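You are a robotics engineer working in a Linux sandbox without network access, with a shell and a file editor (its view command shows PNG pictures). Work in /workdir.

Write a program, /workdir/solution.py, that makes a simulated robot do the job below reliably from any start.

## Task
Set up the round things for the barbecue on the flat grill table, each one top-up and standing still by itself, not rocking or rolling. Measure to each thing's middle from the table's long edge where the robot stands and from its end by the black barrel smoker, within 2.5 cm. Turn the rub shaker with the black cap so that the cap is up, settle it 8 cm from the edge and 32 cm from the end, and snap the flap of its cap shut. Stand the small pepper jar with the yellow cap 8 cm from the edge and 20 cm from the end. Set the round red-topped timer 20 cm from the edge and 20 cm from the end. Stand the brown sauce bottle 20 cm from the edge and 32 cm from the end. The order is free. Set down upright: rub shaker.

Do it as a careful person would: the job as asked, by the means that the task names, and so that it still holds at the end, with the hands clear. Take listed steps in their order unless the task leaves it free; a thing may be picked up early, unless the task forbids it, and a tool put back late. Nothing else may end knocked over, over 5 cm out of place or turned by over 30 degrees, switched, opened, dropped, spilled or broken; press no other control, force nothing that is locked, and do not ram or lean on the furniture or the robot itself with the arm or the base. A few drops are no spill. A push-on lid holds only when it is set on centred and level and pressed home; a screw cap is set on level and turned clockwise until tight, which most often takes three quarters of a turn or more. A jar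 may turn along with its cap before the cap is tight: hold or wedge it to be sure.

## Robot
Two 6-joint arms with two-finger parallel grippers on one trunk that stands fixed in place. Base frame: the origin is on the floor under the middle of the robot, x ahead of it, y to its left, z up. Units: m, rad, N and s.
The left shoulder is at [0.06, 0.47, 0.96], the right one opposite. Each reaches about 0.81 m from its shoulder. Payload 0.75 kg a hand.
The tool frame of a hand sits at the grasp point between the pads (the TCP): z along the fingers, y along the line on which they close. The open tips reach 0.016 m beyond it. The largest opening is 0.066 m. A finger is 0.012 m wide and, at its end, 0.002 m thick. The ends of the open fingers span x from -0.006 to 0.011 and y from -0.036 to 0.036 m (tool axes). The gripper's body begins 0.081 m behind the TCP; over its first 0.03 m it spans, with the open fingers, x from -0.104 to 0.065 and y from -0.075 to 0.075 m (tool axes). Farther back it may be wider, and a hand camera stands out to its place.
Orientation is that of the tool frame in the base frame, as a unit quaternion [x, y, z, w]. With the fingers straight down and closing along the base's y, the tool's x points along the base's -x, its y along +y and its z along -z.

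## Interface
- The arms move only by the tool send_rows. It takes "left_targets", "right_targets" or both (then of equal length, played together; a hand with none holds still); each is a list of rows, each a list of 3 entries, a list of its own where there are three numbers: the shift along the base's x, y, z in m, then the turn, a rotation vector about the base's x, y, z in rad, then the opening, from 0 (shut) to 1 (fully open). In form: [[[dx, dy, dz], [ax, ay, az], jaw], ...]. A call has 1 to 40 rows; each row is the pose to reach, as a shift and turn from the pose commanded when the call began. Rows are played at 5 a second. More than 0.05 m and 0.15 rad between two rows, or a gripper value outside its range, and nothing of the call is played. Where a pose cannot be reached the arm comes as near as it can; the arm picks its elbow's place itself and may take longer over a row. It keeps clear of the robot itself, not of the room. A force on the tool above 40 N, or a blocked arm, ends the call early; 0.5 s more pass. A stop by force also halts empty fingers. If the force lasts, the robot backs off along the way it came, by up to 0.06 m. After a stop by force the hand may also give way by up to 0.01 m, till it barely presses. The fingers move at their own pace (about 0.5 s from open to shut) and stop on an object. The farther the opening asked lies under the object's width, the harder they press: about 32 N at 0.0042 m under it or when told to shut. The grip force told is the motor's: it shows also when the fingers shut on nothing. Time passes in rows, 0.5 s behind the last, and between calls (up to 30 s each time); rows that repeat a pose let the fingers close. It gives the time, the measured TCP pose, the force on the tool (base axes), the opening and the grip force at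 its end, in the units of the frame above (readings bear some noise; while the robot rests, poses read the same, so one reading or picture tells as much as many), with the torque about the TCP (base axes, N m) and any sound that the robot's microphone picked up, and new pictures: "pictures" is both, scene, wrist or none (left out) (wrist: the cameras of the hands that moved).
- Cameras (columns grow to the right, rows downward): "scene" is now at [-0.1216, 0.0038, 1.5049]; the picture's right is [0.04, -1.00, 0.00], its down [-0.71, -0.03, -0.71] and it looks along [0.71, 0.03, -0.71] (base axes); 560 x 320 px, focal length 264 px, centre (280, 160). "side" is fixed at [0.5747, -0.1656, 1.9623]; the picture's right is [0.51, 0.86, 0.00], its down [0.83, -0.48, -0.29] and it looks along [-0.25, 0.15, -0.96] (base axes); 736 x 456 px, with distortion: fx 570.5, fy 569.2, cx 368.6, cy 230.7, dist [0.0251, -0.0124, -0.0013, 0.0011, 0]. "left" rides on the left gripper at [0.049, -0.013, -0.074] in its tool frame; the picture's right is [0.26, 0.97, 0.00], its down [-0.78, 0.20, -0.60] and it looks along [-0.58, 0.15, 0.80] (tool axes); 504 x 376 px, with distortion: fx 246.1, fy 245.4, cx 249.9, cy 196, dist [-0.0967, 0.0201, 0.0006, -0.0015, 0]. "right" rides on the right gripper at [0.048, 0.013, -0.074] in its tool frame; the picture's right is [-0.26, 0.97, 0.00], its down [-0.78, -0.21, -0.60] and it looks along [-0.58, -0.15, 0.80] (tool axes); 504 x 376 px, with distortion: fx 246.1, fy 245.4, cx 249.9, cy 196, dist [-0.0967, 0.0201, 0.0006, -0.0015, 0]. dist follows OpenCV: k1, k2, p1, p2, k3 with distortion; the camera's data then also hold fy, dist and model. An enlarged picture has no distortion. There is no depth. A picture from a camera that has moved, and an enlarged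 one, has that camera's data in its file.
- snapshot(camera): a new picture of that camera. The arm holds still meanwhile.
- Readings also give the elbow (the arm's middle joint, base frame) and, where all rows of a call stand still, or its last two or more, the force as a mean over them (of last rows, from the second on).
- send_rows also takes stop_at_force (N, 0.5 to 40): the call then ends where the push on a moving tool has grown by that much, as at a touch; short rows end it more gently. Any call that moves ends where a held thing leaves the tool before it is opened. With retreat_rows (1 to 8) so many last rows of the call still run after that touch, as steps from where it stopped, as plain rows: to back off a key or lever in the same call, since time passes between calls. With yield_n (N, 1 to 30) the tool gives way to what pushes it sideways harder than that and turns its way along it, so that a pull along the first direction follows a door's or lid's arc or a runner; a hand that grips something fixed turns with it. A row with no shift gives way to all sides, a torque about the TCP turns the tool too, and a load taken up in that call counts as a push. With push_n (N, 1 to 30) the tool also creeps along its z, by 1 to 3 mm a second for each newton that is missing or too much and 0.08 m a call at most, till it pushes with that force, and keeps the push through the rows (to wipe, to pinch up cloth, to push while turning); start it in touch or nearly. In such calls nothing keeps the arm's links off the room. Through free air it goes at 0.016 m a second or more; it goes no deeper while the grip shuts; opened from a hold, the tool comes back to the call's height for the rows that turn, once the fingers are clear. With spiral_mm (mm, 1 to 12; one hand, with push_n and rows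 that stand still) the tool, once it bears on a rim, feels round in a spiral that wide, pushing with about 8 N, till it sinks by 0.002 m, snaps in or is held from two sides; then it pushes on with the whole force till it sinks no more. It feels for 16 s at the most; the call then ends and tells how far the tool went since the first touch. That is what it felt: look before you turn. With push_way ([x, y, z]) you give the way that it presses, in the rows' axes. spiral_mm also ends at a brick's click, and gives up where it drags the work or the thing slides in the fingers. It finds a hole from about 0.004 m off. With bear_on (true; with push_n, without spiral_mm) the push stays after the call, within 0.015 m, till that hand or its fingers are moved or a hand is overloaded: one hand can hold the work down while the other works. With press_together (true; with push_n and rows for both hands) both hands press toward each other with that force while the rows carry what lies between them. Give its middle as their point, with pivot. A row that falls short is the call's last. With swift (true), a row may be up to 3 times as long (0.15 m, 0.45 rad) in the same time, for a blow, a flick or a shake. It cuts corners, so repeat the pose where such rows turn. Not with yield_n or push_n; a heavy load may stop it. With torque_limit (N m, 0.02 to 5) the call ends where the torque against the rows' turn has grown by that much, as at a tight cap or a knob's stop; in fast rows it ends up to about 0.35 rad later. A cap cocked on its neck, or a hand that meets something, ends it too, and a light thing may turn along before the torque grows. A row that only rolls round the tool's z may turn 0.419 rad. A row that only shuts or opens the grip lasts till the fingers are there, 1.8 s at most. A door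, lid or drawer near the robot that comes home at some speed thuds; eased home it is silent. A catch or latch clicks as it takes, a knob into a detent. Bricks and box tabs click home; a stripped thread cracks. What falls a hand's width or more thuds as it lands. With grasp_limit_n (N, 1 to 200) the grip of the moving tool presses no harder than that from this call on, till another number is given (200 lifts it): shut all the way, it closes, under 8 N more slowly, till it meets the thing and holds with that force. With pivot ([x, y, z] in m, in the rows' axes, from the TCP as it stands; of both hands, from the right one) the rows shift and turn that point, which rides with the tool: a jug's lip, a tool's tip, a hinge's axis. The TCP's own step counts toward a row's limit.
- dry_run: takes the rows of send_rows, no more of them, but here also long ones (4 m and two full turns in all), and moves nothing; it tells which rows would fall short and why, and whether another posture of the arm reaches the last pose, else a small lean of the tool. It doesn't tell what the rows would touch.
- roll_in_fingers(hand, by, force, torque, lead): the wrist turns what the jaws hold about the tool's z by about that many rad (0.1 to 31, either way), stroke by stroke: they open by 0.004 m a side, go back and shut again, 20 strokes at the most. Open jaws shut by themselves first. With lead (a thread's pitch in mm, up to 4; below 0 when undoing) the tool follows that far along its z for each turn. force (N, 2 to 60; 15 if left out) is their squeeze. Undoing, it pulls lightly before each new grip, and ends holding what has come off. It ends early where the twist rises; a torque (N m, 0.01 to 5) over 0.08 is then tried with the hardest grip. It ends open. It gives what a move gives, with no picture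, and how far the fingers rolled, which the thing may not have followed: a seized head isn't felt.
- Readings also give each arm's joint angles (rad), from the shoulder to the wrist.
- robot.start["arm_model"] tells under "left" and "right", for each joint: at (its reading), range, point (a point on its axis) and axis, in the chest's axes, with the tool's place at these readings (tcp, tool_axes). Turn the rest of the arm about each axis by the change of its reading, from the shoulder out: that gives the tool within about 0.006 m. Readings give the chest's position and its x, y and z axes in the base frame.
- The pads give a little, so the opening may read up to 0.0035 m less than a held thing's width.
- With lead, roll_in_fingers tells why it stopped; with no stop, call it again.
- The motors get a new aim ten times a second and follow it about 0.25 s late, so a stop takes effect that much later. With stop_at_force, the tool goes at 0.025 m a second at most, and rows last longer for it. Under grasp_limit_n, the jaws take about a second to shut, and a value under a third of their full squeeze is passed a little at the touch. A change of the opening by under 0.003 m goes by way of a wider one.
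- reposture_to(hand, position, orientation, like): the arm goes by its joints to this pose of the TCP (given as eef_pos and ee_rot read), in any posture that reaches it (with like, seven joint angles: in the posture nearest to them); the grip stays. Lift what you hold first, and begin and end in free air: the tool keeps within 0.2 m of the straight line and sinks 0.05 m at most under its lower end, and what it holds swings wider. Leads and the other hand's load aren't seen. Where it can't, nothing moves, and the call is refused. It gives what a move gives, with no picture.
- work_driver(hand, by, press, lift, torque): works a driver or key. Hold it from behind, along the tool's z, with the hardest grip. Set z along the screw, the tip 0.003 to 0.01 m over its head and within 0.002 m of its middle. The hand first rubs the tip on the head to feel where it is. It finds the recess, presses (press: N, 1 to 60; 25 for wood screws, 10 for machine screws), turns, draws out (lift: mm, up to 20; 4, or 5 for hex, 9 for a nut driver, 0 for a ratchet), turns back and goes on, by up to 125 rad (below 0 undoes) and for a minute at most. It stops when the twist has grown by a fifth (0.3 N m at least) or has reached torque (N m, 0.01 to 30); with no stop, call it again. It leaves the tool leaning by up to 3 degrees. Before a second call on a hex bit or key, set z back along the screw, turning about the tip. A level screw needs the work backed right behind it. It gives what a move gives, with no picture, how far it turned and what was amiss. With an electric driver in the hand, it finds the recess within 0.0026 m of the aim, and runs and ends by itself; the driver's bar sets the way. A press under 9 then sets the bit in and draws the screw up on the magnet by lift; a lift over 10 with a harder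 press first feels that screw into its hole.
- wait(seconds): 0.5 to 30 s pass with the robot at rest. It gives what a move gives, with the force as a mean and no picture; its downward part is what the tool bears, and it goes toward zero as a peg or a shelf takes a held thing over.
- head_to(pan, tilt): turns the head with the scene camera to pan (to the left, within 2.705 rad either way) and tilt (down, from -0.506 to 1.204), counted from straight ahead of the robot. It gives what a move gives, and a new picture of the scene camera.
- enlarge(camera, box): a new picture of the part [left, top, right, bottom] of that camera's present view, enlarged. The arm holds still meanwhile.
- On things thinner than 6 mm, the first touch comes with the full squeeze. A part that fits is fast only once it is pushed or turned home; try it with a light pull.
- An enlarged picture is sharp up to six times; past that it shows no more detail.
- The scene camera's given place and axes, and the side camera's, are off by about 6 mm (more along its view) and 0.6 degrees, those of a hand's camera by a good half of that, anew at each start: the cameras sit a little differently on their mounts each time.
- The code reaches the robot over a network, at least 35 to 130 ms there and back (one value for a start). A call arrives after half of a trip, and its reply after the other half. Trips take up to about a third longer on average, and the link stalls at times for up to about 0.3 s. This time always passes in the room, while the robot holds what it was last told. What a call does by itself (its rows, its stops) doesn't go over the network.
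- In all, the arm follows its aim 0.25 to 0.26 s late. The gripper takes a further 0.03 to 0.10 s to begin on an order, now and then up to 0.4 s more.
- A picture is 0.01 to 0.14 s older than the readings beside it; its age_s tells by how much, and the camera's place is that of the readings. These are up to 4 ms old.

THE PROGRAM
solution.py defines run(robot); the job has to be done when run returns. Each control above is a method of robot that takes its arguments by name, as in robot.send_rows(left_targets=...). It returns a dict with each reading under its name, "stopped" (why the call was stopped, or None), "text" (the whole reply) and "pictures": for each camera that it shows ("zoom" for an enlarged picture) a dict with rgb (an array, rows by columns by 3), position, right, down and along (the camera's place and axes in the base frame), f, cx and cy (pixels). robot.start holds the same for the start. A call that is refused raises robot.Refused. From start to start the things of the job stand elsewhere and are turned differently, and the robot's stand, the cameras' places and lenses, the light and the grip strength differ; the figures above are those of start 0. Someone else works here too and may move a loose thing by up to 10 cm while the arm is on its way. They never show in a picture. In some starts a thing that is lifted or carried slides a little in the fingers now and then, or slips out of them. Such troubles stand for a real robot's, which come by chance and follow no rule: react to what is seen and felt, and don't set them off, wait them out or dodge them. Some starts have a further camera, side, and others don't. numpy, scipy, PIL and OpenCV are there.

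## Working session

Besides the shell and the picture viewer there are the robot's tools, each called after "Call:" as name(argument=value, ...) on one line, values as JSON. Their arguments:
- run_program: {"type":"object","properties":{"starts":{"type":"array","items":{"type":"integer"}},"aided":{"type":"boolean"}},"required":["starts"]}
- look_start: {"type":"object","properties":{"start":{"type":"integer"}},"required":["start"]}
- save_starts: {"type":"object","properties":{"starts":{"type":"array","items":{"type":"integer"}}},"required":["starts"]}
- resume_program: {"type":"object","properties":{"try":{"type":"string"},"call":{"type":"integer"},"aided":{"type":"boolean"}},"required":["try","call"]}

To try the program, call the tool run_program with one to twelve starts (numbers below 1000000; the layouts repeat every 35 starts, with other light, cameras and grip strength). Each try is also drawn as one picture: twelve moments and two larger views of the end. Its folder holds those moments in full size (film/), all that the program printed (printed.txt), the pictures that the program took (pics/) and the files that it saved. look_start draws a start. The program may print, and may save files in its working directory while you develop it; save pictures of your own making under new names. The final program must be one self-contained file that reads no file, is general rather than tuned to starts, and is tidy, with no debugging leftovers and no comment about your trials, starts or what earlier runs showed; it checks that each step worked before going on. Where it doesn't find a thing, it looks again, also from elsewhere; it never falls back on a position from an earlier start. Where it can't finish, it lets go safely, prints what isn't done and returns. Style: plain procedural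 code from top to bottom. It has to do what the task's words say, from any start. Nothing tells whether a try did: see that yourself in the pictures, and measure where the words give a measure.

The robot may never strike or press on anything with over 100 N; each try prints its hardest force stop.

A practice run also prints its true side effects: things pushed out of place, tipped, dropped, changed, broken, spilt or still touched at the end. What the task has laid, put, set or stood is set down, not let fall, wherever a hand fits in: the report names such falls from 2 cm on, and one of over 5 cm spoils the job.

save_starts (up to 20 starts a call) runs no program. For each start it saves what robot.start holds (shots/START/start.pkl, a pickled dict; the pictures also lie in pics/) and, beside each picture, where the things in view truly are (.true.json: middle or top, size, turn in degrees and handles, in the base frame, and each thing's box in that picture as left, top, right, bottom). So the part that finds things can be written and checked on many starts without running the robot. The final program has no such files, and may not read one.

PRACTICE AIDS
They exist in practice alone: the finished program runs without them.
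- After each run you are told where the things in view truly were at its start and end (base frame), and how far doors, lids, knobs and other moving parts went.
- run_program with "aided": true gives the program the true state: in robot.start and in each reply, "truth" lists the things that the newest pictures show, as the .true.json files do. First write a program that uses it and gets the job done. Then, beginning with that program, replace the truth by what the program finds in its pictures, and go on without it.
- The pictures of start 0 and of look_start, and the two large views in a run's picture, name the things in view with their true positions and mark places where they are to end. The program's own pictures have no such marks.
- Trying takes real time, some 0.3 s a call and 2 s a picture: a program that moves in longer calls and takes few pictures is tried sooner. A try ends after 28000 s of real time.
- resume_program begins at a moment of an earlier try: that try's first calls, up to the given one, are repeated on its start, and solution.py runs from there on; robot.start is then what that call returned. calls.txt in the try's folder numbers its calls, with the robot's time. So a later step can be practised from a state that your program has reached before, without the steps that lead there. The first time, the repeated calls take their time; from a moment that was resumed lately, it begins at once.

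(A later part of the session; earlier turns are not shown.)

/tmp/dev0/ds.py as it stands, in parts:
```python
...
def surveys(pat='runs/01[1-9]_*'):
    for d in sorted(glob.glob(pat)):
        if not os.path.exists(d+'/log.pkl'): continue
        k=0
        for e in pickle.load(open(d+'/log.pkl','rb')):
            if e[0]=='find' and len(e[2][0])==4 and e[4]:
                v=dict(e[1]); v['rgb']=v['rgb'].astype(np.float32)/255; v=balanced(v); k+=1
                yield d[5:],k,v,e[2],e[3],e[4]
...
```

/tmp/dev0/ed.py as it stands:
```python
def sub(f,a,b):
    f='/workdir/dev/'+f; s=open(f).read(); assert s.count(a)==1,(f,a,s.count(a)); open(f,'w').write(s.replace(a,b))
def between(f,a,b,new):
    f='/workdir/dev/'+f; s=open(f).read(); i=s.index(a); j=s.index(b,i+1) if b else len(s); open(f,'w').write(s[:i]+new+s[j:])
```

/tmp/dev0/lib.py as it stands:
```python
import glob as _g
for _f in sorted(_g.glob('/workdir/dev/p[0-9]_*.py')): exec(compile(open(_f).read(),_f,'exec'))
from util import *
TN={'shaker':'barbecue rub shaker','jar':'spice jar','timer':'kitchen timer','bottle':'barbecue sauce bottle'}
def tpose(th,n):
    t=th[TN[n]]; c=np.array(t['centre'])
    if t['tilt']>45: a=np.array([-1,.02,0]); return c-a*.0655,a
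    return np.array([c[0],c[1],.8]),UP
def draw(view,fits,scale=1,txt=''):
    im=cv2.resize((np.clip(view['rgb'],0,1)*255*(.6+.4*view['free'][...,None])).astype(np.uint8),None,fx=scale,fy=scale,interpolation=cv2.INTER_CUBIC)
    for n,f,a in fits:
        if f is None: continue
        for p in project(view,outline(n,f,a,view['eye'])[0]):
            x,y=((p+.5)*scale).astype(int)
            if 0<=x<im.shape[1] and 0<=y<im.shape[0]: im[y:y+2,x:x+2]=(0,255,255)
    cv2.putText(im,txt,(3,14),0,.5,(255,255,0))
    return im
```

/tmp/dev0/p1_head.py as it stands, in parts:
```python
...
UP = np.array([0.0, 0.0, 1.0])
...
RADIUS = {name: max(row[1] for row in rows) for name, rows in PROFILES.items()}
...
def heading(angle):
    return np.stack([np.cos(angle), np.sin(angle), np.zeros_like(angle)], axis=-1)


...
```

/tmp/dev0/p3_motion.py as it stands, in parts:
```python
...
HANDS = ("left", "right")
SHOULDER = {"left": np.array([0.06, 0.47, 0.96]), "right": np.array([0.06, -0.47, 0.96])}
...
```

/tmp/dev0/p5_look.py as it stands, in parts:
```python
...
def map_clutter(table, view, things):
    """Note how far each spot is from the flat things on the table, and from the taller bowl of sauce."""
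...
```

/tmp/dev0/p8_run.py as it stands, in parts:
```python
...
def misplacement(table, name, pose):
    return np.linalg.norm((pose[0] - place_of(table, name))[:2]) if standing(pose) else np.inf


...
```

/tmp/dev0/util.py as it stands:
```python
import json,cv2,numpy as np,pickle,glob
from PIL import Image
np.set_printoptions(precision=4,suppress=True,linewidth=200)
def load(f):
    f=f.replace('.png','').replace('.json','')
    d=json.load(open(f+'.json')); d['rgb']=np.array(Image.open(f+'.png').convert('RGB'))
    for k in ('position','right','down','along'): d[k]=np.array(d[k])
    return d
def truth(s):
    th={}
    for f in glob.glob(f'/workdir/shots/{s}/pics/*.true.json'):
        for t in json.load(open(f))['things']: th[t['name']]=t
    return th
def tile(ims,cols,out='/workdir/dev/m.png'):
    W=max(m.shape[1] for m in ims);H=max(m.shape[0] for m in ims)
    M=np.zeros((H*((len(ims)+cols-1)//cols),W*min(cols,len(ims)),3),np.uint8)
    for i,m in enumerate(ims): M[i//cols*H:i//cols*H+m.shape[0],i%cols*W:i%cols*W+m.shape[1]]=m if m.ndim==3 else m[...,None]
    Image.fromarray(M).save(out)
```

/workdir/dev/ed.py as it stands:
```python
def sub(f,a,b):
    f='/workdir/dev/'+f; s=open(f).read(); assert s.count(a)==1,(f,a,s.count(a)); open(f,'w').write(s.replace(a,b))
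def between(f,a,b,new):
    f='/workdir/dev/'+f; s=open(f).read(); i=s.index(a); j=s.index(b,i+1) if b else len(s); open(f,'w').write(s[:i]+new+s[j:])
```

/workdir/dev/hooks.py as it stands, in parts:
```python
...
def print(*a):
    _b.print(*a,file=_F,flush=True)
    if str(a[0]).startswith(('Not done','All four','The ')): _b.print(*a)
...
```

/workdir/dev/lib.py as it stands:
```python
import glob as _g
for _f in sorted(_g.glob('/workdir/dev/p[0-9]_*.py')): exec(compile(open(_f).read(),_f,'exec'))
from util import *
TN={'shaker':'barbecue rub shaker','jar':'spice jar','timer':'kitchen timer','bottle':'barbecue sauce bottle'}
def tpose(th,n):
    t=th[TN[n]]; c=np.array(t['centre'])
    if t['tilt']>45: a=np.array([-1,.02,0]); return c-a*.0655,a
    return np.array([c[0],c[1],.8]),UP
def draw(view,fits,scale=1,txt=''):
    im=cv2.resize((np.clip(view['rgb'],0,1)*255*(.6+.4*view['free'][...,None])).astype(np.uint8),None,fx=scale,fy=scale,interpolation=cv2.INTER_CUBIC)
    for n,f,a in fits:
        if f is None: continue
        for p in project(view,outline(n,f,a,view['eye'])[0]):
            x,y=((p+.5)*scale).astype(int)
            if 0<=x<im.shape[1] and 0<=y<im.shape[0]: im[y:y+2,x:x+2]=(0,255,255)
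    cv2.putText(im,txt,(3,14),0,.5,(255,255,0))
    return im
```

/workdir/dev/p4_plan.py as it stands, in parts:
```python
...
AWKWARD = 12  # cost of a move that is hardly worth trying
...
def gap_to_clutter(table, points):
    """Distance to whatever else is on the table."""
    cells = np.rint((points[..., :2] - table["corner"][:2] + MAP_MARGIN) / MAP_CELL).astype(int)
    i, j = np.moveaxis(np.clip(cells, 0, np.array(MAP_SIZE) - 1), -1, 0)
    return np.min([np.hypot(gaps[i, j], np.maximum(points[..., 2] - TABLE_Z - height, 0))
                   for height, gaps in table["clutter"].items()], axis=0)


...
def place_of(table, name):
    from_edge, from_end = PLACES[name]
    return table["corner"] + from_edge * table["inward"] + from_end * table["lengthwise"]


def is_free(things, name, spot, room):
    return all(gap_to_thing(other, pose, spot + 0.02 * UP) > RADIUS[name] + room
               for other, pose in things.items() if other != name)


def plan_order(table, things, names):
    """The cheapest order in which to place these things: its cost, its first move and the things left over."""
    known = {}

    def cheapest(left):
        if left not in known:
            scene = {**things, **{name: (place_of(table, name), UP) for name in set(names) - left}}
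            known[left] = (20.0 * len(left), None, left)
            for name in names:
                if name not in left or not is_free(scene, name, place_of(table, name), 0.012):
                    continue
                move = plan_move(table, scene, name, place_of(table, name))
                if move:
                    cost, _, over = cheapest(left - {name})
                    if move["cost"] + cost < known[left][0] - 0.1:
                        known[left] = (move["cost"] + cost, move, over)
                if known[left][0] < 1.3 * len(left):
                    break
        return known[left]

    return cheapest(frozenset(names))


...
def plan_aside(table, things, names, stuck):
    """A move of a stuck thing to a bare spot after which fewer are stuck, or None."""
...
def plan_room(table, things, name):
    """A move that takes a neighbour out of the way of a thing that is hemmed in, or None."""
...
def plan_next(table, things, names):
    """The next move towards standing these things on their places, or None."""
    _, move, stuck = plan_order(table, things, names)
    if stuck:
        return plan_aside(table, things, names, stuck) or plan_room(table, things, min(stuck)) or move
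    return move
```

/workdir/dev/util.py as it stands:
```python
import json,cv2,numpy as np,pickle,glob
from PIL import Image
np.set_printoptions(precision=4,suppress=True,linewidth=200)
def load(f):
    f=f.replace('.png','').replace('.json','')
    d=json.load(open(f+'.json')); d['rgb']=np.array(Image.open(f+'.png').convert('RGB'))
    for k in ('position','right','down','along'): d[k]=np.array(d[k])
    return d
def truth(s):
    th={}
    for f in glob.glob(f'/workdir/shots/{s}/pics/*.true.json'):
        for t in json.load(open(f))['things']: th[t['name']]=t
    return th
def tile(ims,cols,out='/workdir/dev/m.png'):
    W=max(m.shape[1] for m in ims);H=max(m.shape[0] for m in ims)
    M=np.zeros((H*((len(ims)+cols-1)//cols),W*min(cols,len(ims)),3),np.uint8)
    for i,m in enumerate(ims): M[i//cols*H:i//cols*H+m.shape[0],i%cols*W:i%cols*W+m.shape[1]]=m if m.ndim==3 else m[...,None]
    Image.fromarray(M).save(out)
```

```bash
cd /workdir; ls runs | tail -12; grep -n -A70 "CAP" runs/019_start19/log.txt | head -130
```

```text
017_start3
017_start5
018_start10
018_start11
019_start1
019_start14
019_start15
019_start16
019_start17
019_start18
019_start19
019_start8
265:   CAP az -107 el 42 holes 3.18 dir 62 hinge 140 0.18
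266-181     mv l [0.3015 0.4702 1.1619] err [1.2 0.2 3.9] lat 0.2 2.3deg F [-1.7, -0.3, -0.2] w 0.0655  
267-182     mv r [ 0.299  -0.0092  0.983 ] err [-1.9 -0.9 -5. ] lat 1.2 0.5deg F [0.5, 1.2, 6.6] w 0.0659  
268-183     mv r [ 0.3009 -0.0089  0.9881] err [ 0.  -0.6  0.1] lat -0.3 0.2deg F [-8.5, -13.6, -4.3] w 0.0659  
269-184    near shaker 0.57 vs expected [ 4.1  2.4 -2.7] axis [-0.064 -0.104  0.993]
270-   merged [0.3233 0.0265 0.9284] [ 5.  -3.2 -0. ]
271-185     mv r [ 0.2919 -0.0277  0.9711] err [ 0.4  0.8 -1.9] lat 0.0 0.6deg F [8.7, 15.3, 0.3] w 0.0659  
272-186    near shaker 0.60 vs expected [ 5.2  4.  -2. ] axis [-0.079 -0.124  0.989]
273-   merged [0.3233 0.0279 0.9264] [ 5.6 -3.5 -1.7]
274-187     jaw 0.0 0.0 [ 0.292  -0.0278  0.9709] 20.9  
275-188     mv r [ 0.3049 -0.0009  0.997 ] err [-1.9 -0.2  2.2] lat 1.5 0.5deg F [-6.3, -13.3, -1.8] w 0.0  
276-189     mv r [ 0.3083 -0.0018  0.9692] err [ 1.5 -1.1  0.4] lat -1.8 0.5deg F [-0.3, 1.7, 5.5] w 0.0  
277-190     mv r [ 0.3084 -0.0008  0.967 ] err [0.1 1.  1.8] lat 0.4 0.1deg F [-0.6, 1.6, 5.8] w 0.0  
278-191     mv r [ 0.3068 -0.0015  0.9628] err [-1.5  0.3 -0.2] lat 1.4 0.5deg F [0.5, -0.1, 3.0] w 0.0  
279-192     mv r [ 0.3097 -0.0041  0.9585] err [ 1.4 -2.3 -0.3] lat -2.4 0.7deg F [0.8, 1.5, 5.6] w 0.0  
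280-193     mv r [ 0.3084 -0.0022  0.9548] err [ 0.1 -0.4  0.3] lat -0.3 0.2deg F [-0.6, -3.7, 5.2] w 0.0  
281-194     mv r [ 0.3084 -0.0019  0.9526] err [ 0.1 -0.1  1.8] lat -0.1 0.2deg F [-0.9, 1.4, 5.7] w 0.0  
282-195     mv r [ 0.3094 -0.0015  0.9494] err [1.1 0.3 0.8] lat -0.8 0.4deg F [1.2, 0.7, 5.8] w 0.0  
283-196     mv r [0.3046 0.0001 0.9444] err [-3.7  1.9 -1. ] lat 4.2 0.1deg F [-2.5, -6.1, 2.5] w 0.0  
284-197     mv r [ 0.3096 -0.0025  0.9405] err [ 1.3 -0.7  0.1] lat -1.5 0.7deg F [-0.6, 1.1, 5.1] w 0.0  
285-   borne False
286-198     mv r [ 0.3107 -0.0022  0.9954] err [ 1.1  0.3 -5.1] lat -0.8 0.6deg F [0.9, 2.3, -9.1] w 0.0  
287-199     jaw 1.0 0.0659 [ 0.3109 -0.0022  0.9976] 0.0  
288-PUSH None
289-200     mv r [ 0.3025 -0.4693  1.1707] err [ 2.2  0.7 12.7] lat 0.7 1.2deg F [0.1, 1.4, 4.5] w 0.0659  
290-FLAP False
291-201   find bottle 0.54 jar 0.59 timer 0.68 shaker 0.55
292-201 SURVEY {'bottle': ([6.1, -3.3], np.True_), 'jar': ([0.7, -2.8], np.True_), 'timer': ([0.1, 3.8], np.True_), 'shaker': ([-3.8, -2.1], np.True_)}
293-203     mv l [0.3329 0.0743 0.9819] err [-4.7  0.4 -3. ] lat -3.3 3.1deg F [1.5, -3.1, 6.7] w 0.0655  
294-204    near shaker 0.57 vs expected [-1.3 -6.9  3.9] axis [0.014 0.035 0.999]
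295:   CAP az -107 el 42 holes 2.96 dir 63 hinge 140 0.14
296-206     mv l [0.3051 0.47   1.1649] err [4.8 0.  6.9] lat 0.0 2.4deg F [-1.8, -0.8, 0.5] w 0.0655  
297-207     mv r [ 0.2987 -0.009   0.9817] err [-2.2 -0.6 -6.3] lat 1.6 0.4deg F [1.4, -0.2, 5.4] w 0.0659  
298-208     mv r [ 0.3013 -0.0082  0.9875] err [ 0.4  0.2 -0.5] lat -0.3 0.2deg F [-8.2, -13.2, -3.9] w 0.0659  
299-209    near shaker 0.58 vs expected [ 4.4  2.6 -3.1] axis [-0.066 -0.104  0.992]
300-   merged [0.3234 0.0267 0.9279] [ 5.1 -3.2 -0. ]
301-210     mv r [ 0.2915 -0.0298  0.9716] err [ 0.2 -0.8 -1.4] lat -0.6 0.2deg F [9.1, 14.9, 0.0] w 0.0659  
302-211    near shaker 0.61 vs expected [ 4.6  3.5 -0.9] axis [-0.08  -0.128  0.989]
303-   merged [0.3231 0.0275 0.9263] [ 5.8 -3.6 -1.7]
304-212     jaw 0.0 0.0 [ 0.2912 -0.0299  0.9716] 20.4  
305-213     mv r [ 0.3063 -0.0011  0.996 ] err [-0.3  0.   1.2] lat 0.3 0.5deg F [-6.5, -14.1, -3.2] w 0.0  
306-214     mv r [ 0.3057 -0.0019  0.9691] err [-0.9 -0.8  0.3] lat 0.3 0.1deg F [1.2, 0.1, 5.7] w 0.0  
307-215     mv r [ 0.3075 -0.0025  0.9656] err [ 1.8 -0.6  0.5] lat -1.8 0.9deg F [-0.2, 2.0, 6.3] w 0.0  
308-216     mv r [ 0.3048 -0.0012  0.9619] err [-0.9  0.7  0.3] lat 1.1 0.2deg F [1.2, 1.2, 6.3] w 0.0  
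309-217     mv r [ 0.305  -0.0025  0.9574] err [-0.7 -0.6 -0.5] lat 0.3 0.4deg F [-2.2, -4.3, 3.3] w 0.0  
310-218     mv r [ 0.3061 -0.0019  0.9546] err [0.4 0.  1.2] lat -0.3 0.3deg F [1.3, 0.4, 6.2] w 0.0  
311-219     mv r [ 0.3054 -0.0028  0.9501] err [-0.3 -0.9 -0.5] lat -0.2 0.3deg F [0.1, 2.1, 6.2] w 0.0  
312-220     mv r [ 0.3071 -0.0023  0.9476] err [ 1.4 -0.4  1.5] lat -1.4 0.4deg F [-0.3, 0.4, 6.3] w 0.0  
313-221     mv r [ 0.3043 -0.002   0.943 ] err [-1.4 -0.1 -0.6] lat 1.1 0.4deg F [1.5, 2.4, 6.5] w 0.0  
314-222     mv r [ 0.3068 -0.0025  0.9404] err [ 1.1 -0.6  1.4] lat -1.3 0.4deg F [-1.3, -1.8, 5.5] w 0.0  
315-   borne False
316-223     mv r [0.3072 0.0002 0.9961] err [ 0.4  2.7 -4.3] lat 1.1 0.7deg F [1.2, 1.8, -7.8] w 0.0  
317-224     jaw 1.0 0.0659 [ 0.3078 -0.0001  0.9984] 0.0  
318-PUSH None
319-225     mv r [ 0.3043 -0.4694  1.1697] err [ 4.   0.6 11.7] lat 0.6 1.0deg F [-0.2, 0.9, 3.2] w 0.0659  
320-FLAP False
321-226   find bottle 0.54 jar 0.59 timer 0.68 shaker 0.54
322-226 SURVEY {'bottle': ([6.1, -3.3], np.True_), 'jar': ([0.7, -2.8], np.True_), 'timer': ([0.1, 3.8], np.True_), 'shaker': ([-3.8, -2.0], np.True_)}
323-228     mv l [0.3344 0.073  0.9793] err [-3.2 -1.  -5.6] lat -3.2 2.8deg F [0.6, -2.4, 7.7] w 0.0655  
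324-229    near shaker 0.60 vs expected [-1.2 -7.2  4.1] axis [0.014 0.038 0.999]
325:   CAP az -107 el 42 holes 2.97 dir 64 hinge 5 0.14
326-231     mv l [0.304  0.4695 1.1654] err [ 3.7 -0.5  7.4] lat -0.5 2.3deg F [1.7, -0.4, 5.3] w 0.0655  
327-232     mv r [ 0.2973 -0.0085  0.983 ] err [-3.6 -0.2 -5. ] lat 3.0 0.7deg F [1.2, 1.0, 6.3] w 0.0659  
328-233     mv r [ 0.3014 -0.0089  0.9875] err [ 0.5 -0.6 -0.5] lat -0.7 0.8deg F [-7.7, -11.7, -3.3] w 0.0659  
329-234    near shaker 0.58 vs expected [ 4.   2.3 -3.2] axis [-0.062 -0.102  0.993]
330-   merged [0.3235 0.0267 0.928 ] [ 5. -3. -0.]
331-235     mv r [ 0.2907 -0.0287  0.9699] err [-0.7  0.2 -3.1] lat 0.7 0.8deg F [7.5, 15.4, 0.7] w 0.0659  
332-236    near shaker 0.60 vs expected [4.4 2.9 1.1] axis [-0.091 -0.141  0.986]
333-   merged [0.3226 0.0263 0.9266] [ 6.3 -3.9 -1.5]
334-237     jaw 0.0 0.0 [ 0.2909 -0.0291  0.9702] 20.1  
335-238     mv r [ 0.3092 -0.0043  0.9972] err [ 1.9 -1.8  2.4] lat -2.6 0.2deg F [-5.9, -13.4, -1.5] w 0.0  
336-239     mv r [ 0.3063 -0.0013  0.9956] err [-1.   1.2  0.8] lat 1.5 0.6deg F [1.2, 0.0, 6.3] w 0.0  
337-240     mv r [ 0.3075 -0.0039  0.9692] err [ 0.2 -1.4  0.4] lat -0.9 0.3deg F [-1.3, 1.2, 7.0] w 0.0  
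338-241     mv r [ 0.3078 -0.0042  0.9663] err [ 0.3 -0.3  1.1] lat -0.4 0.2deg F [0.2, 1.4, 6.4] w 0.0  
339-242     mv r [ 0.307  -0.0034  0.9625] err [-0.5  0.5  0.2] lat 0.7 0.3deg F [1.0, 0.1, 6.6] w 0.0  
340-243     mv r [ 0.3087 -0.0048  0.9576] err [ 1.2 -0.9 -0.9] lat -1.5 0.3deg F [0.0, 0.6, 5.9] w 0.0  
341-244     mv r [ 0.306  -0.0028  0.9536] err [-1.5  1.1  0. ] lat 1.9 0.3deg F [0.9, -1.3, 6.2] w 0.0  
342-245     mv r [ 0.3076 -0.0042  0.9499] err [ 0.1 -0.3  0.3] lat -0.2 0.3deg F [0.6, 1.9, 4.9] w 0.0  
343-246     mv r [ 0.3075 -0.0048  0.9456] err [-0.  -0.9 -0.3] lat -0.5 0.3deg F [-1.0, -2.5, 4.7] w 0.0  
344-247     mv r [ 0.3079 -0.0037  0.9437] err [0.4 0.2 2.1] lat -0.2 0.5deg F [-1.6, -1.9, 4.6] w 0.0  
345-248     mv r [ 0.3083 -0.0042  0.9392] err [ 0.8 -0.3 -0.5] lat -0.8 0.0deg F [-0.4, -1.3, 5.5] w 0.0  
346-   borne False
347-249     mv r [0.3044 0.0001 0.9947] err [-3.9  4.3 -4.5] lat 5.6 0.5deg F [2.3, 1.2, -8.8] w 0.0  
348-250     jaw 1.0 0.0659 [0.3045 0.0009 0.9991] 0.0  
349-PUSH None
350-251     mv r [ 0.303  -0.4693  1.1661] err [2.7 0.7 8.1] lat 0.7 0.9deg F [0.3, 1.0, 4.0] w 0.0659  
351-FLAP False
352-252   find bottle 0.54 jar 0.59 timer 0.68 shaker 0.54
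353-252 SURVEY {'bottle': ([6.2, -3.4], np.True_), 'jar': ([0.7, -2.9], np.True_), 'timer': ([0.1, 3.7], np.True_), 'shaker': ([-3.7, -2.2], np.True_)}
354-254     mv l [0.333  0.0733 0.9819] err [-4.6 -0.5 -3. ] lat -2.5 3.4deg F [0.7, -1.0, 6.5] w 0.0655  
355-255    near shaker 0.59 vs expected [-1.3 -7.   4.1] axis [0.014 0.036 0.999]
356:   CAP az -107 el 42 holes 3.08 dir 62 hinge 140 0.16
357-257     mv l [0.3041 0.4707 1.1642] err [3.8 0.7 6.2] lat 0.7 2.9deg F [-1.9, -0.5, 0.8] w 0.0655  
358-258     mv r [ 0.2995 -0.0104  0.984 ] err [-1.4 -2.  -4. ] lat 0.3 0.5deg F [1.4, 1.6, 5.7] w 0.0659  
359-259     mv r [ 0.3001 -0.0094  0.9874] err [-0.8 -1.  -0.6] lat 0.2 0.5deg F [-8.4, -14.8, -3.9] w 0.0659  
360-260    near shaker 0.58 vs expected [ 4.6  2.3 -2.8] axis [-0.069 -0.106  0.992]
361-   merged [0.3232 0.0262 0.928 ] [ 5.2 -3.4 -0. ]
362-261     mv r [ 0.2913 -0.0285  0.9711] err [ 0.2  1.  -1.9] lat 0.3 0.2deg F [7.9, 14.5, -0.4] w 0.0659  
363-262    near shaker 0.60 vs expected [4.2 3.  0.4] axis [-0.088 -0.139  0.986]
364-   merged [0.3227 0.0262 0.9265] [ 6.3 -4.  -1.6]
365-263     jaw 0.0 0.0 [ 0.2903 -0.0282  0.9711] 20.5  
366-264     mv r [ 0.3061 -0.002   0.9962] err [ 0.8 -0.4  1.4] lat -0.9 0.5deg F [-5.7, -14.0, -3.9] w 0.0  
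367-265     mv r [ 0.3058 -0.0017  0.9689] err [ 0.5 -0.1  0.1] lat -0.5 0.3deg F [1.1, 0.7, 6.6] w 0.0  
368-266     mv r [ 0.3073 -0.0023  0.9653] err [ 1.5 -0.6  0.4] lat -1.6 0.4deg F [0.4, 0.8, 6.1] w 0.0  
369-267     mv r [ 0.3059 -0.0032  0.9606] err [ 0.1 -1.5 -0.7] lat -0.9 0.1deg F [1.8, 1.4, 6.0] w 0.0  
370-268     mv r [ 0.3046 -0.0024  0.9563] err [-1.2 -0.7 -0.3] lat 0.7 0.3deg F [0.4, -0.6, 5.1] w 0.0  
371-269     mv r [ 0.3066 -0.0034  0.9519] err [ 0.8 -1.7 -0.4] lat -1.6 0.4deg F [-3.5, -5.7, 2.5] w 0.0  
372-270     mv r [0.3056 0.0001 0.95  ] err [-0.2  1.8  2.1] lat 1.1 0.2deg F [1.2, 0.0, 6.6] w 0.0  
373-271     mv r [ 0.306  -0.002   0.9454] err [ 0.2 -0.3 -0.6] lat -0.3 0.3deg F [1.0, 1.6, 5.1] w 0.0  
374-272     mv r [ 0.3037 -0.0012  0.9416] err [-2.1  0.5  0.2] lat 2.0 0.7deg F [-1.5, -2.3, 4.6] w 0.0  
375-273     mv r [ 0.3087 -0.0026  0.9378] err [ 2.9 -0.9  0.2] lat -2.9 0.6deg F [1.0, 1.8, 5.4] w 0.0  
376-   borne False
377-274     mv r [ 0.3081 -0.0006  0.9936] err [-0.6  2.  -4.2] lat 1.6 0.6deg F [1.6, 2.5, -7.9] w 0.0  
378-275     jaw 1.0 0.0659 [ 0.3082 -0.0007  0.9963] 0.1  
379-PUSH None
380-276     mv r [ 0.3002 -0.4687  1.1668] err [-0.1  1.3  8.8] lat 1.3 0.9deg F [0.1, 1.5, 4.0] w 0.0659  
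381-FLAP False
382-277   find bottle 0.54 jar 0.59 timer 0.68 shaker 0.54
383-277 SURVEY {'bottle': ([6.2, -3.3], np.True_), 'jar': ([0.7, -2.9], np.True_), 'timer': ([0.1, 3.7], np.True_), 'shaker': ([-3.9, -2.2], np.True_)}
384-279     mv l [0.3326 0.0731 0.9818] err [-4.9 -0.7 -3.1] lat -2.5 3.3deg F [1.8, -1.3, 6.6] w 0.0655  
385-280    near shaker 0.60 vs expected [-1.1 -7.2  4.1] axis [0.014 0.036 0.999]
386:   CAP az -107 el 42 holes 3.08 dir 63 hinge 165 0.17
387-282     mv l [0.3045 0.4701 1.1639] err [4.2 0.1 5.9] lat 0.1 2.5deg F [-0.5, -1.5, 3.1] w 0.0655  
388-283     mv r [ 0.2993 -0.0099  0.9841] err [-1.5 -1.5 -3.9] lat 0.6 0.7deg F [1.7, 0.8, 5.9] w 0.0659  
389-284     mv r [ 0.3007 -0.0093  0.9882] err [-0.1 -0.9  0.2] lat -0.3 0.4deg F [-7.6, -13.4, -3.8] w 0.0659  
390-285    near shaker 0.58 vs expected [ 4.6  2.3 -3. ] axis [-0.067 -0.107  0.992]
391-   merged [0.3233 0.026  0.9278] [ 5.2 -3.3 -0. ]
392-286     mv r [ 0.2916 -0.0284  0.9705] err [ 0.5  1.3 -2.5] lat 0.3 0.6deg F [8.3, 15.8, 0.3] w 0.0659  
393-287    near shaker 0.60 vs expected [4.1 2.7 0.7] axis [-0.087 -0.136  0.987]
394-   merged [0.3228 0.0261 0.9266] [ 6.3 -3.9 -1.5]
```

```bash
cd /workdir; for r in runs/01[789]_*; do echo "== $r"; awk '/CAP az/{p=1} p' $r/log.txt | awk '/near shaker/{n=$0} /merged/{print "  ", substr(n,index(n,"near")+12), $0} /    mv /{l=$0} /borne/{print "     ", $0, substr(l,index(l,"mv"),32)} /SOUND|PUSH/{print substr($0,1,60)} /FLAP/{exit}' | head -12; done
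```

```text
== runs/017_start1
== runs/017_start10
   0.45 vs expected [-5.   6.2 -7.6] axis [-0.01  -0.045  0.999]    merged [ 0.2728 -0.1097  0.9296] [ 2.2 -0.4  0. ]
   0.48 vs expected [-2.  -1.2 -6.9] axis [-0.    -0.021  1.   ]    merged [ 0.2724 -0.1094  0.9254] [ 1.8 -0.1 -0.1]
         borne True mv r [ 0.276  -0.1006  0.9534] e
PUSH False
== runs/017_start3
   0.57 vs expected [23.1  9.1 -4.8] axis [-0.066 -0.069  0.995]    merged [0.2885 0.0414 0.9292] [ 3.3 -3.2 -0. ]
   0.56 vs expected [-0.4  1.3  2.6] axis [-0.066 -0.073  0.995]    merged [0.288  0.0421 0.9307] [ 3.5 -3.3 -0.7]
         borne True mv l [0.298  0.0461 0.9508] err 
PUSH False
== runs/017_start5
   0.58 vs expected [ 2.  11.1  1.4] axis [-0.106 -0.03   0.994]    merged [ 0.2668 -0.0979  0.935 ] [ 1.4 -5.2 -0. ]
   0.55 vs expected [-1.6  1.  -0.8] axis [-0.024 -0.018  1.   ]    merged [ 0.271  -0.0974  0.9354] [ 1.2 -3.2  1.5]
      SOUND ['heard: click']
         borne True mv r [ 0.278  -0.0855  0.9531] e
PUSH True
== runs/018_start10
   0.45 vs expected [ -7.    5.9 -19.9] axis [ 0.007 -0.044  0.999]    merged [ 0.2787 -0.1016  0.9168] [2.1 0.3 0. ]
PUSH None
== runs/018_start11
   0.59 vs expected [ 4.8 11.3 -3.9] axis [-0.003  0.047  0.999]    merged [0.272  0.0987 0.9324] [-2.3 -0.1 -0. ]
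   0.55 vs expected [ 3.8 -4.4  2.5] axis [-0.058  0.106  0.993]    merged [0.2705 0.1002 0.9326] [-4.1 -1.5  0.6]
         borne True mv l [0.2587 0.0967 0.9556] err 
         borne True mv l [0.2809 0.1015 0.9553] err 
PUSH False
== runs/019_start1
   0.59 vs expected [-6.2 -3.8 -0.3] axis [-0.015 -0.003  1.   ]    merged [ 0.3294 -0.0587  0.936 ] [ 0.  -0.7 -0. ]
   0.59 vs expected [ 0.2  0.5 -0. ] axis [-0.013 -0.003  1.   ]    merged [ 0.3296 -0.0585  0.9359] [ 0.  -0.7  0.2]
         borne True mv r [ 0.3228 -0.0717  0.9529] e
      SOUND ['heard: click']
         borne True mv r [ 0.3356 -0.0461  0.9551] e
PUSH True
== runs/019_start14
   0.52 vs expected [-4.3 13.9 -3.5] axis [ 0.    -0.043  0.999]    merged [0.3341 0.0992 0.9326] [ 2.1 -0.  -0. ]
   0.52 vs expected [ 0.7  0.5 -0. ] axis [-0.    -0.043  0.999]    merged [0.3345 0.0989 0.9325] [2.2 0.  0.3]
         borne True mv l [0.3283 0.0847 0.951 ] err 
         borne True mv l [0.3375 0.1077 0.9525] err 
      SOUND ['heard: click']
         borne True mv l [0.3422 0.1203 0.953 ] err 
PUSH True
== runs/019_start15
   0.58 vs expected [10.5  2.6  3.7] axis [-0.059  0.02   0.998]    merged [ 0.2806 -0.1088  0.9391] [-1.  -2.9  0. ]
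   0.55 vs expected [ 1.4  1.  -2.7] axis [-0.056  0.019  0.998]    merged [ 0.281  -0.1081  0.9374] [-1. -3. -0.]
         borne True mv r [ 0.2804 -0.1169  0.9492] e
      SOUND ['heard: click']
         borne True mv r [ 0.2908 -0.0896  0.9514] e
PUSH True
== runs/019_start16
   0.55 vs expected [ 1.6 13.7 -1.2] axis [-0.01  -0.014  1.   ]    merged [ 0.2724 -0.3086  0.9356] [ 0.6 -0.5 -0. ]
   0.56 vs expected [-0.6  0.2  2.2] axis [-0.008 -0.011  1.   ]    merged [ 0.2722 -0.3084  0.9367] [ 0.5 -0.5 -0.3]
         borne True mv r [ 0.2791 -0.2943  0.9514] e
      SOUND ['heard: click']
         borne True mv r [ 0.266  -0.3233  0.9519] e
PUSH True
== runs/019_start17
   0.36 vs expected [-7.7  9.  -3.4] axis [ 0.022 -0.059  0.998]    merged [ 0.2719 -0.1028  0.9328] [3.  1.2 0. ]
   0.36 vs expected [-0.1  0.8 -0.7] axis [ 0.019 -0.063  0.998]    merged [ 0.2719 -0.1032  0.9324] [ 3.3  1.2 -0. ]
         borne True mv r [ 0.2671 -0.0902  0.9531] e
      SOUND ['heard: click']
         borne True mv r [ 0.2745 -0.1188  0.9544] e
PUSH True
== runs/019_start18
   0.55 vs expected [ 4.8  8.  -2.6] axis [-0.084  0.022  0.996]    merged [ 0.3279 -0.049   0.9324] [-1.  -4.1  0. ]
   0.57 vs expected [0.2 2.  0.8] axis [-0.08   0.018  0.997]    merged [ 0.3279 -0.0482  0.9328] [-1.1 -4.3  0.6]
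         borne True mv r [ 0.3151 -0.0567  0.9494] e
      SOUND ['heard: click']
         borne True mv r [ 0.3419 -0.0421  0.9512] e
PUSH True
== runs/019_start19
   0.57 vs expected [ 4.1  2.4 -2.7] axis [-0.064 -0.104  0.993]    merged [0.3233 0.0265 0.9284] [ 5.  -3.2 -0. ]
   0.60 vs expected [ 5.2  4.  -2. ] axis [-0.079 -0.124  0.989]    merged [0.3233 0.0279 0.9264] [ 5.6 -3.5 -1.7]
         borne False mv r [ 0.3096 -0.0025  0.9405] e
PUSH None
== runs/019_start8
   0.55 vs expected [ -5.9 -11.9  -0. ] axis [-0.033  0.006  0.999]    merged [0.336  0.033  0.9353] [-0.4 -1.6 -0. ]
   0.55 vs expected [ 0.1 -1.   0.1] axis [-0.03  0.01  1.  ]    merged [0.3361 0.033  0.9352] [-0.5 -1.6 -0.4]
         borne True mv l [0.3181 0.0303 0.9546] err 
      SOUND ['heard: click']
         borne True mv l [0.3464 0.0363 0.9561] err 
PUSH True
```

```bash
cd /workdir; grep -E "SURVEY|PLAN|TRUTH|SHIFT|CARRY|TAKE|TABLE" runs/019_start19/log.txt | head -50; grep -h "^PLAN" runs/01[5-9]_*/log.txt | awk '{print substr($3,2)}' | sort -n | tr '\n' ' '; cat dev/t19.py; cat dev/ds.py | head -40
```

```text
TABLE {'corner': array([ 0.2514, -0.2825,  0.8   ]), 'inward': array([1.   , 0.004, 0.   ]), 'lengthwise': array([-0.004,  1.   ,  0.   ]), 'last': {}, 'failed': []}
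4 SURVEY {'bottle': ([163.1, 180.7], np.True_), 'jar': ([201.0, 150.6], np.True_), 'timer': ([178.9, 204.8], np.True_), 'shaker': ([155.0, 260.3], np.False_)}
PLAN jar/l c0.3 sl0.85 az-30>-30 [ 0.3306 -0.0821  0.8   ]
      TRUTH spice jar ((0.529, 0.068, 0.85), 0, None)
TAKE (array([42.9,  0. , 46.1]), array([-4. , -1.2,  1.6]), array([ 2.1, -1.3, -1.9]))
      TRUTH spice jar ((0.527, 0.069, 0.863), 1, None)
      TRUTH spice jar ((0.53, 0.067, 0.876), 0, None)
      TRUTH spice jar ((0.532, 0.066, 0.877), 1, None)
      TRUTH spice jar ((0.33, -0.081, 0.887), 2, None)
      TRUTH spice jar ((0.331, -0.082, 0.87), 1, None)
CARRY True
      TRUTH spice jar ((0.331, -0.081, 0.866), 1, None)
      TRUTH spice jar ((0.33, -0.082, 0.862), 1, None)
      TRUTH spice jar ((0.332, -0.081, 0.858), 1, None)
      TRUTH spice jar ((0.329, -0.082, 0.853), 1, None)
      TRUTH spice jar ((0.333, -0.081, 0.851), 2, None)
      TRUTH spice jar ((0.332, -0.082, 0.85), 2, None)
      TRUTH spice jar ((0.331, -0.084, 0.85), 1, None)
      TRUTH spice jar ((0.33, -0.084, 0.85), 0, None)
40 SURVEY {'bottle': ([163.1, 180.7], np.True_), 'jar': ([0.5, -2.8], np.True_), 'timer': ([178.9, 204.7], np.True_), 'shaker': ([155.1, 260.3], np.False_)}
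PLAN timer/l c18.1 sl0.68 az10>-70 [ 0.4506 -0.0817  0.8   ]
      TRUTH kitchen timer ((0.624, 0.12, 0.817), 0, None)
      TRUTH dial ((0.624, 0.12, 0.848), None, 2.7)
      TRUTH kitchen timer ((0.625, 0.117, 0.817), 0, None)
      TRUTH dial ((0.625, 0.117, 0.848), None, 2.5)
TAKE (array([19.4, -0. , 16.7]), array([-4.3, -2.8, -3. ]), array([ 0.1,  2.7, -3.2]))
      TRUTH kitchen timer ((0.621, 0.118, 0.826), 2, None)
      TRUTH dial ((0.622, 0.118, 0.856), None, 2.3)
      TRUTH kitchen timer ((0.626, 0.118, 0.843), 1, None)
      TRUTH dial ((0.626, 0.118, 0.874), None, 2.1)
      TRUTH kitchen timer ((0.626, 0.118, 0.844), 1, None)
      TRUTH kitchen timer ((0.628, 0.117, 0.894), 0, None)
      TRUTH dial ((0.627, 0.117, 0.925), None, 1.8)
      TRUTH kitchen timer ((0.552, -0.032, 0.89), 4, None)
      TRUTH dial ((0.554, -0.032, 0.92), None, 1.0)
      TRUTH kitchen timer ((0.442, -0.08, 0.891), 5, None)
      TRUTH kitchen timer ((0.442, -0.08, 0.84), 2, None)
      TRUTH kitchen timer ((0.438, -0.081, 0.826), 2, None)
      TRUTH kitchen timer ((0.446, -0.078, 0.825), 3, None)
CARRY True
      TRUTH kitchen timer ((0.447, -0.079, 0.823), 2, None)
      TRUTH kitchen timer ((0.443, -0.079, 0.819), 3, None)
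      TRUTH kitchen timer ((0.447, -0.078, 0.818), 2, None)
      TRUTH kitchen timer ((0.448, -0.077, 0.817), 0, None)
      TRUTH kitchen timer ((0.447, -0.077, 0.817), 0, None)
73 SURVEY {'bottle': ([163.1, 180.8], np.True_), 'jar': ([0.7, -2.8], np.True_), 'timer': ([0.1, 3.8], np.True_), 'shaker': ([155.0, 260.2], np.False_)}
PLAN bottle/l c0.4 sl0.80 az-30>-30 [0.4501 0.0383 0.8   ]
TAKE (array([108.4,  -0. , 112.4]), array([-5.6,  0.1,  4.3]), array([ 1.1, -1. , -0.8]))
      TRUTH barbecue sauce bottle ((0.609, 0.216, 0.893), 0, None)
      TRUTH barbecue sauce bottle ((0.607, 0.218, 0.9), 1, None)
0.2 0.3 0.3 0.3 0.3 0.3 0.3 0.3 0.3 0.3 0.3 0.4 0.4 0.4 0.4 0.4 0.4 0.4 0.4 0.4 0.4 0.4 0.4 0.4 0.4 0.4 0.4 0.4 0.4 0.5 0.5 0.5 0.5 0.5 0.5 0.5 0.5 0.5 0.5 0.5 0.5 0.5 0.5 0.5 0.5 0.5 0.5 0.5 0.5 0.5 0.5 0.5 0.5 0.5 0.6 0.6 0.6 0.6 0.6 0.6 0.6 0.7 0.7 0.7 0.7 0.7 0.7 0.7 0.7 0.8 0.8 0.8 0.8 0.9 0.9 0.9 1.0 1.0 1.0 1.1 1.1 1.2 1.2 1.3 1.4 1.6 1.7 1.8 1.8 1.9 2.3 2.5 2.6 2.7 2.9 2.9 2.9 2.9 2.9 2.9 3.0 3.0 3.0 3.0 3.0 3.0 3.1 3.1 3.1 3.1 3.1 3.1 3.2 3.2 3.3 3.4 3.4 3.5 3.6 3.6 3.7 3.8 3.8 3.9 4.2 4.6 4.7 5.0 5.0 5.1 5.2 5.8 6.3 6.3 18.1 from ds import *
for run,k,v,a,r,T in surveys('runs/016_start3'): pass
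table={'corner': np.array([ 0.1927, -0.2805,  0.8   ]), 'inward': np.array([ 1.   , -0.002,  0.   ]), 'lengthwise': np.array([ 0.002,  1.   , -0.   ]), 'failed': [],'last':{}}
things=dict(r); map_clutter(table,v,things)
def sim(things):
  for i in range(8):
    names=[n for n in things if misplacement(table,n,things[n])>.012]
    t=time.time(); m=plan_next(table,things,names)
    if not m: print('  end',names,'%.1fs'%(time.time()-t)); break
    print('  ',names,m['name'],m['hand'],'%.1f'%m['cost'],(m['spot']-table['corner'])[:2].round(2),'%.1fs'%(time.time()-t),flush=True); things[m['name']]=(m['spot'],UP)
sim(dict(things))
rng=np.random.default_rng(0)
for j in range(14):
    th={n:(place_of(table,n),UP) for n in PLACES}; n=list(PLACES)[j%4]
    while True:
        ax=heading(np.array(rng.uniform(0,6.3))); f=place_of(table,n)+np.append(rng.uniform(-.05,.05,2),RADIUS[n])
        core=f+np.linspace(0,HEIGHT[n],8)[:,None]*ax
        if all(gap_to_thing(o,p,core).min()>RADIUS[n] for o,p in th.items() if o!=n) and (core-table['corner'])[:,0].min()>0: break
    th[n]=(f,ax); print(n,ax.round(1)); sim(th)
import sys,time; sys.path.insert(0,'dev')
from lib import *
import lib,os
def surveys(pat='runs/01[1-9]_*'):
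    for d in sorted(glob.glob(pat)):
        if not os.path.exists(d+'/log.pkl'): continue
        k=0
        for e in pickle.load(open(d+'/log.pkl','rb')):
            if e[0]=='find' and len(e[2][0])==4 and e[4]:
                v=dict(e[1]); v['rgb']=v['rgb'].astype(np.float32)/255; v=balanced(v); k+=1
                yield d[5:],k,v,e[2],e[3],e[4]
def tr(T,n):
    c,tilt,_=T[TN[n]]; return np.array(c),tilt>45
def middle(n,p): return p[0]+p[1]*{'shaker':.0655,'jar':.05,'timer':.017,'bottle':.093}[n]
if __name__=='__main__':
  for run,k,v,a,r,T in surveys():
    out=[]
    for n in TN:
        if TN[n] not in T: continue
        c,ly=tr(T,n)
        if n not in r: out.append('%s MISSING'%n); continue
        if np.linalg.norm(middle(n,r[n])-c)>.035: out.append('%s OFF %s'%(n,((middle(n,r[n])-c)*1e3).round()))
    if out: print(run,k,out)
```

```bash
cd /workdir; sed -n 1,40p dev/lib.py; ls shots | tr '\n' ' '; cat > dev/t26.py <<'E'
from ds import *
import json
for s in sorted(map(int,os.listdir('shots'))):
    f=glob.glob('shots/%d/pics/*scene.true.json'%s)
    T={}
    for g in glob.glob('shots/%d/pics/*.true.json'%s):
        j=json.load(open(g)); j=j if isinstance(j,list) else j.get('things',j)
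        for t in j: T[t['name']]=t
    out=[]
    for n in TN:
        if TN[n] in T:
            c=np.array(T[TN[n]]['centre']); out.append('%s %.2f %.2f d%.3f'%(n,c[0],c[1],min(np.linalg.norm((c-SHOULDER[h])[:2]) for h in HANDS)))
    top=T['grill table front top']; p=np.array(top.get('centre',top.get('top')))
    print(s,'corner %.3f %.3f'%(p[0]-.13,p[1]-.865),' | '.join(out))
E
timeout 200 python3 dev/t26.py
```

```text
import glob as _g
for _f in sorted(_g.glob('/workdir/dev/p[0-9]_*.py')): exec(compile(open(_f).read(),_f,'exec'))
from util import *
TN={'shaker':'barbecue rub shaker','jar':'spice jar','timer':'kitchen timer','bottle':'barbecue sauce bottle'}
def tpose(th,n):
    t=th[TN[n]]; c=np.array(t['centre'])
    if t['tilt']>45: a=np.array([-1,.02,0]); return c-a*.0655,a
    return np.array([c[0],c[1],.8]),UP
def draw(view,fits,scale=1,txt=''):
    im=cv2.resize((np.clip(view['rgb'],0,1)*255*(.6+.4*view['free'][...,None])).astype(np.uint8),None,fx=scale,fy=scale,interpolation=cv2.INTER_CUBIC)
    for n,f,a in fits:
        if f is None: continue
        for p in project(view,outline(n,f,a,view['eye'])[0]):
            x,y=((p+.5)*scale).astype(int)
            if 0<=x<im.shape[1] and 0<=y<im.shape[0]: im[y:y+2,x:x+2]=(0,255,255)
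    cv2.putText(im,txt,(3,14),0,.5,(255,255,0))
    return im
0 1 10 11 12 13 14 15 16 17 18 19 2 20 21 22 23 24 3 4 5 6 7 8 9 Traceback (most recent call last):
  File "/workdir/dev/t26.py", line 13, in <module>
    top=T['grill table front top']; p=np.array(top.get('centre',top.get('top')))
        ~^^^^^^^^^^^^^^^^^^^^^^^^^
KeyError: 'grill table front top'
```

```bash
cd /workdir; cat dev/util.py | head -30; ls shots/0 shots/0/pics
```

```text
import json,cv2,numpy as np,pickle,glob
from PIL import Image
np.set_printoptions(precision=4,suppress=True,linewidth=200)
def load(f):
    f=f.replace('.png','').replace('.json','')
    d=json.load(open(f+'.json')); d['rgb']=np.array(Image.open(f+'.png').convert('RGB'))
    for k in ('position','right','down','along'): d[k]=np.array(d[k])
    return d
def truth(s):
    th={}
    for f in glob.glob(f'/workdir/shots/{s}/pics/*.true.json'):
        for t in json.load(open(f))['things']: th[t['name']]=t
    return th
def tile(ims,cols,out='/workdir/dev/m.png'):
    W=max(m.shape[1] for m in ims);H=max(m.shape[0] for m in ims)
    M=np.zeros((H*((len(ims)+cols-1)//cols),W*min(cols,len(ims)),3),np.uint8)
    for i,m in enumerate(ims): M[i//cols*H:i//cols*H+m.shape[0],i%cols*W:i%cols*W+m.shape[1]]=m if m.ndim==3 else m[...,None]
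    Image.fromarray(M).save(out)
shots/0:
pics
start.pkl

shots/0/pics:
000_left.json
000_left.png
000_left.true.json
000_right.json
000_right.png
000_right.true.json
000_scene.json
000_scene.png
000_scene.true.json
000_side.json
000_side.png
000_side.true.json
```

```bash
cd /workdir; cat > dev/t26.py <<'E'
from ds import *
for s in range(25):
    T=truth(s); out=[]
    for n in TN:
        if TN[n] in T:
            c=np.array(T[TN[n]]['centre']); out.append('%s %.2f %5.2f d%.3f'%(n[0],c[0],c[1],min(np.linalg.norm((c-SHOULDER[h])[:2]) for h in HANDS)))
    top=[t for n,t in T.items() if 'front top' in n]
    p=np.array(top[0].get('centre',top[0].get('top'))) if top else np.zeros(3)*np.nan
    print('%2d'%s,'corner %.3f %.3f'%(p[0]-.13,p[1]-.865),' | '.join(out))
E
timeout 200 python3 dev/t26.py
```

```text
 0 corner nan nan s 0.42  0.29 d0.397 | j 0.63  0.10 d0.680 | t 0.54  0.06 d0.630 | b 0.72  0.19 d0.719
 1 corner nan nan s 0.42  0.19 d0.450 | j 0.64 -0.08 d0.699 | t 0.56 -0.04 d0.657 | b 0.66  0.10 d0.701
 2 corner nan nan s 0.37  0.14 d0.447 | j 0.58 -0.11 d0.636 | t 0.49 -0.09 d0.576 | b 0.59  0.07 d0.663
 3 corner nan nan s 0.37  0.29 d0.353 | j 0.56  0.04 d0.664 | t 0.46  0.06 d0.572 | b 0.55  0.13 d0.599
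 4 corner nan nan s 0.37  0.14 d0.447 | j 0.48 -0.10 d0.560 | t 0.55  0.01 d0.671 | b 0.65  0.07 d0.712
 5 corner nan nan s 0.37  0.14 d0.447 | j 0.48 -0.08 d0.577 | t 0.57 -0.05 d0.661 | b 0.62  0.05 d0.696
 6 corner nan nan s 0.37  0.14 d0.447 | j 0.50 -0.08 d0.594 | t 0.55  0.02 d0.661 | b 0.66  0.07 d0.722
 7 corner nan nan s 0.37  0.14 d0.447 | j 0.58 -0.13 d0.623 | t 0.46 -0.08 d0.563 | b 0.58  0.05 d0.670
 8 corner nan nan s 0.42  0.29 d0.397 | j 0.55  0.07 d0.629 | t 0.62  0.16 d0.638 | b 0.74  0.22 d0.728
 9 corner nan nan s 0.37  0.14 d0.447 | j 0.59 -0.13 d0.630 | t 0.57 -0.05 d0.664 | b 0.67  0.07 d0.725
10 corner nan nan s 0.37  0.14 d0.447 | j 0.58 -0.12 d0.628 | t 0.46 -0.08 d0.557 | b 0.55  0.07 d0.635
11 corner nan nan s 0.37  0.34 d0.331 | j 0.54  0.10 d0.609 | t 0.56  0.18 d0.576 | b 0.73  0.27 d0.700
12 corner nan nan s 0.42  0.29 d0.397 | j 0.63  0.12 d0.666 | t 0.52  0.05 d0.617 | b 0.73  0.22 d0.719
13 corner nan nan s 0.37  0.14 d0.447 | j 0.59 -0.05 d0.671 | t 0.47 -0.09 d0.560 | b 0.65  0.08 d0.711
14 corner nan nan s 0.42  0.34 d0.378 | j 0.64  0.09 d0.692 | t 0.51  0.10 d0.578 | b 0.63  0.28 d0.605
15 corner nan nan s 0.37  0.14 d0.447 | j 0.58 -0.06 d0.663 | t 0.47 -0.08 d0.563 | b 0.61  0.05 d0.698
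16 corner nan nan s 0.37 -0.06 d0.515 | j 0.59 -0.28 d0.559 | t 0.58 -0.17 d0.595 | b 0.69 -0.16 d0.702
17 corner nan nan s 0.37  0.14 d0.447 | j 0.48 -0.09 d0.567 | t 0.55  0.01 d0.668 | b 0.71  0.07 d0.761
18 corner nan nan s 0.42  0.19 d0.450 | j 0.64 -0.06 d0.710 | t 0.55 -0.04 d0.655 | b 0.68  0.10 d0.724
19 corner nan nan s 0.42  0.29 d0.397 | j 0.53  0.07 d0.618 | t 0.62  0.12 d0.662 | b 0.61  0.22 d0.604
20 corner nan nan s 0.37  0.04 d0.525 | j 0.59 -0.23 d0.582 | t 0.55 -0.14 d0.590 | b 0.65 -0.07 d0.715
21 corner nan nan s 0.37  0.14 d0.447 | j 0.47 -0.08 d0.566 | t 0.57 -0.04 d0.673 | b 0.65  0.06 d0.723
22 corner nan nan s 0.42  0.29 d0.397 | j 0.52  0.06 d0.615 | t 0.61  0.19 d0.620 | b 0.76  0.19 d0.749
23 corner nan nan s 0.37  0.14 d0.447 | j 0.47 -0.11 d0.549 | t 0.56 -0.04 d0.660 | b 0.65  0.07 d0.706
24 corner nan nan s 0.37  0.14 d0.447 | j 0.55 -0.09 d0.620 | t 0.48 -0.09 d0.563 | b 0.57  0.01 d0.690
```

```bash
cd /workdir/dev; python3 - <<'E'
from ed import *
sub('p4_plan.py','''def plan_order(table, things, names):
    """The cheapest order in which to place these things: its cost, its first move and the things left over."""''','''def plan_order(table, things, names, limit=AWKWARD):
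    """The cheapest order in which to place these things: its cost, its first move and the things left over.

    Each thing that is left over costs limit.
    """''')
sub('p4_plan.py','(20.0 * len(left), None, left)','(limit * len(left), None, left)')
sub('p4_plan.py','''    if stuck:
        return plan_aside(table, things, names, stuck) or plan_room(table, things, min(stuck)) or move
    return move''','''    if not stuck:
        return move
    return (plan_aside(table, things, names, stuck) or plan_room(table, things, min(stuck))
            or plan_order(table, things, names, 3 * AWKWARD)[1])''')
E
cd ..; cat > dev/t27.py <<'E'
from ds import *
def sim(table,things,tag):
  out=[]; t=time.time()
  for i in range(9):
    names=[n for n in things if misplacement(table,n,things[n])>.012]
    m=plan_next(table,things,names)
    if not m: break
    aside=np.linalg.norm(m['spot']-place_of(table,m['name']))>.01
    out.append('%s%s%s %.1f'%(m['name'][0],m['hand'][0],'*'*int(aside),m['cost'])); things[m['name']]=(m['spot'],UP)
  print(tag,' | '.join(out),'LEFT %s'%names if names else '','%.0fs'%(time.time()-t),flush=True)
def scenes(pat):
  for run,k,v,a,r,T in surveys(pat):
    if k>1: continue
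    l=[x for x in open('runs/'+run+'/log.txt') if x.startswith('TABLE')][0]
    table=eval(l[6:].replace('array','np.array')); table.update(last={},failed=[])
    if len(r)<4: continue
    map_clutter(table,v,r); yield run,table,dict(r)
if __name__=='__main__':
  rng=np.random.default_rng(int(sys.argv[3]))
  for run,table,things in scenes(sys.argv[1]):
    if sys.argv[2]=='0': sim(table,dict(things),run); continue
    for j in range(int(sys.argv[2])):
      th=dict(things); n=['jar','timer','bottle'][rng.integers(3)]
      while True:
        f=things[n][0]+heading(np.array(rng.uniform(0,6.3)))*rng.uniform(.04,.1)
        if is_free(th,n,f,.015) and gap_to_clutter(table,f)>RADIUS[n]+.005 and min(np.linalg.norm((f-SHOULDER[h])[:2]) for h in HANDS)<{'jar':.72,'timer':.69,'bottle':.77}[n]: break
      th[n]=(f,UP); sim(table,th,'%s %s %s'%(run,n,f[:2].round(2)))
E
timeout 500 python3 dev/t27.py 'runs/019_*' 0 0
```

```text
019_start1 tr 5.0 | jr 3.0 | bl 0.7 | sl 3.0  26s
019_start14 tl 0.4 | jl 1.4 | bl 0.4 | sl 3.0  13s
019_start15 tr 0.5 | jr 0.5 | bl 0.6 | sl 3.3  17s
019_start16 tr 0.7 | sr 3.2 | jr 0.6 | br 0.7  36s
019_start17 jr 0.4 | tr 5.6 | bl 2.3 | sl 3.6  17s
019_start18 tr 4.6 | jr 2.5 | bl 1.1 | sl 3.7  19s
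019_start19 bl* 0.3 | tl 5.9 | jl 0.4 | bl 0.5 | sl 3.0  46s
019_start8 tl 2.9 | jl 0.4 | sl 2.9 | bl 1.6  30s
```

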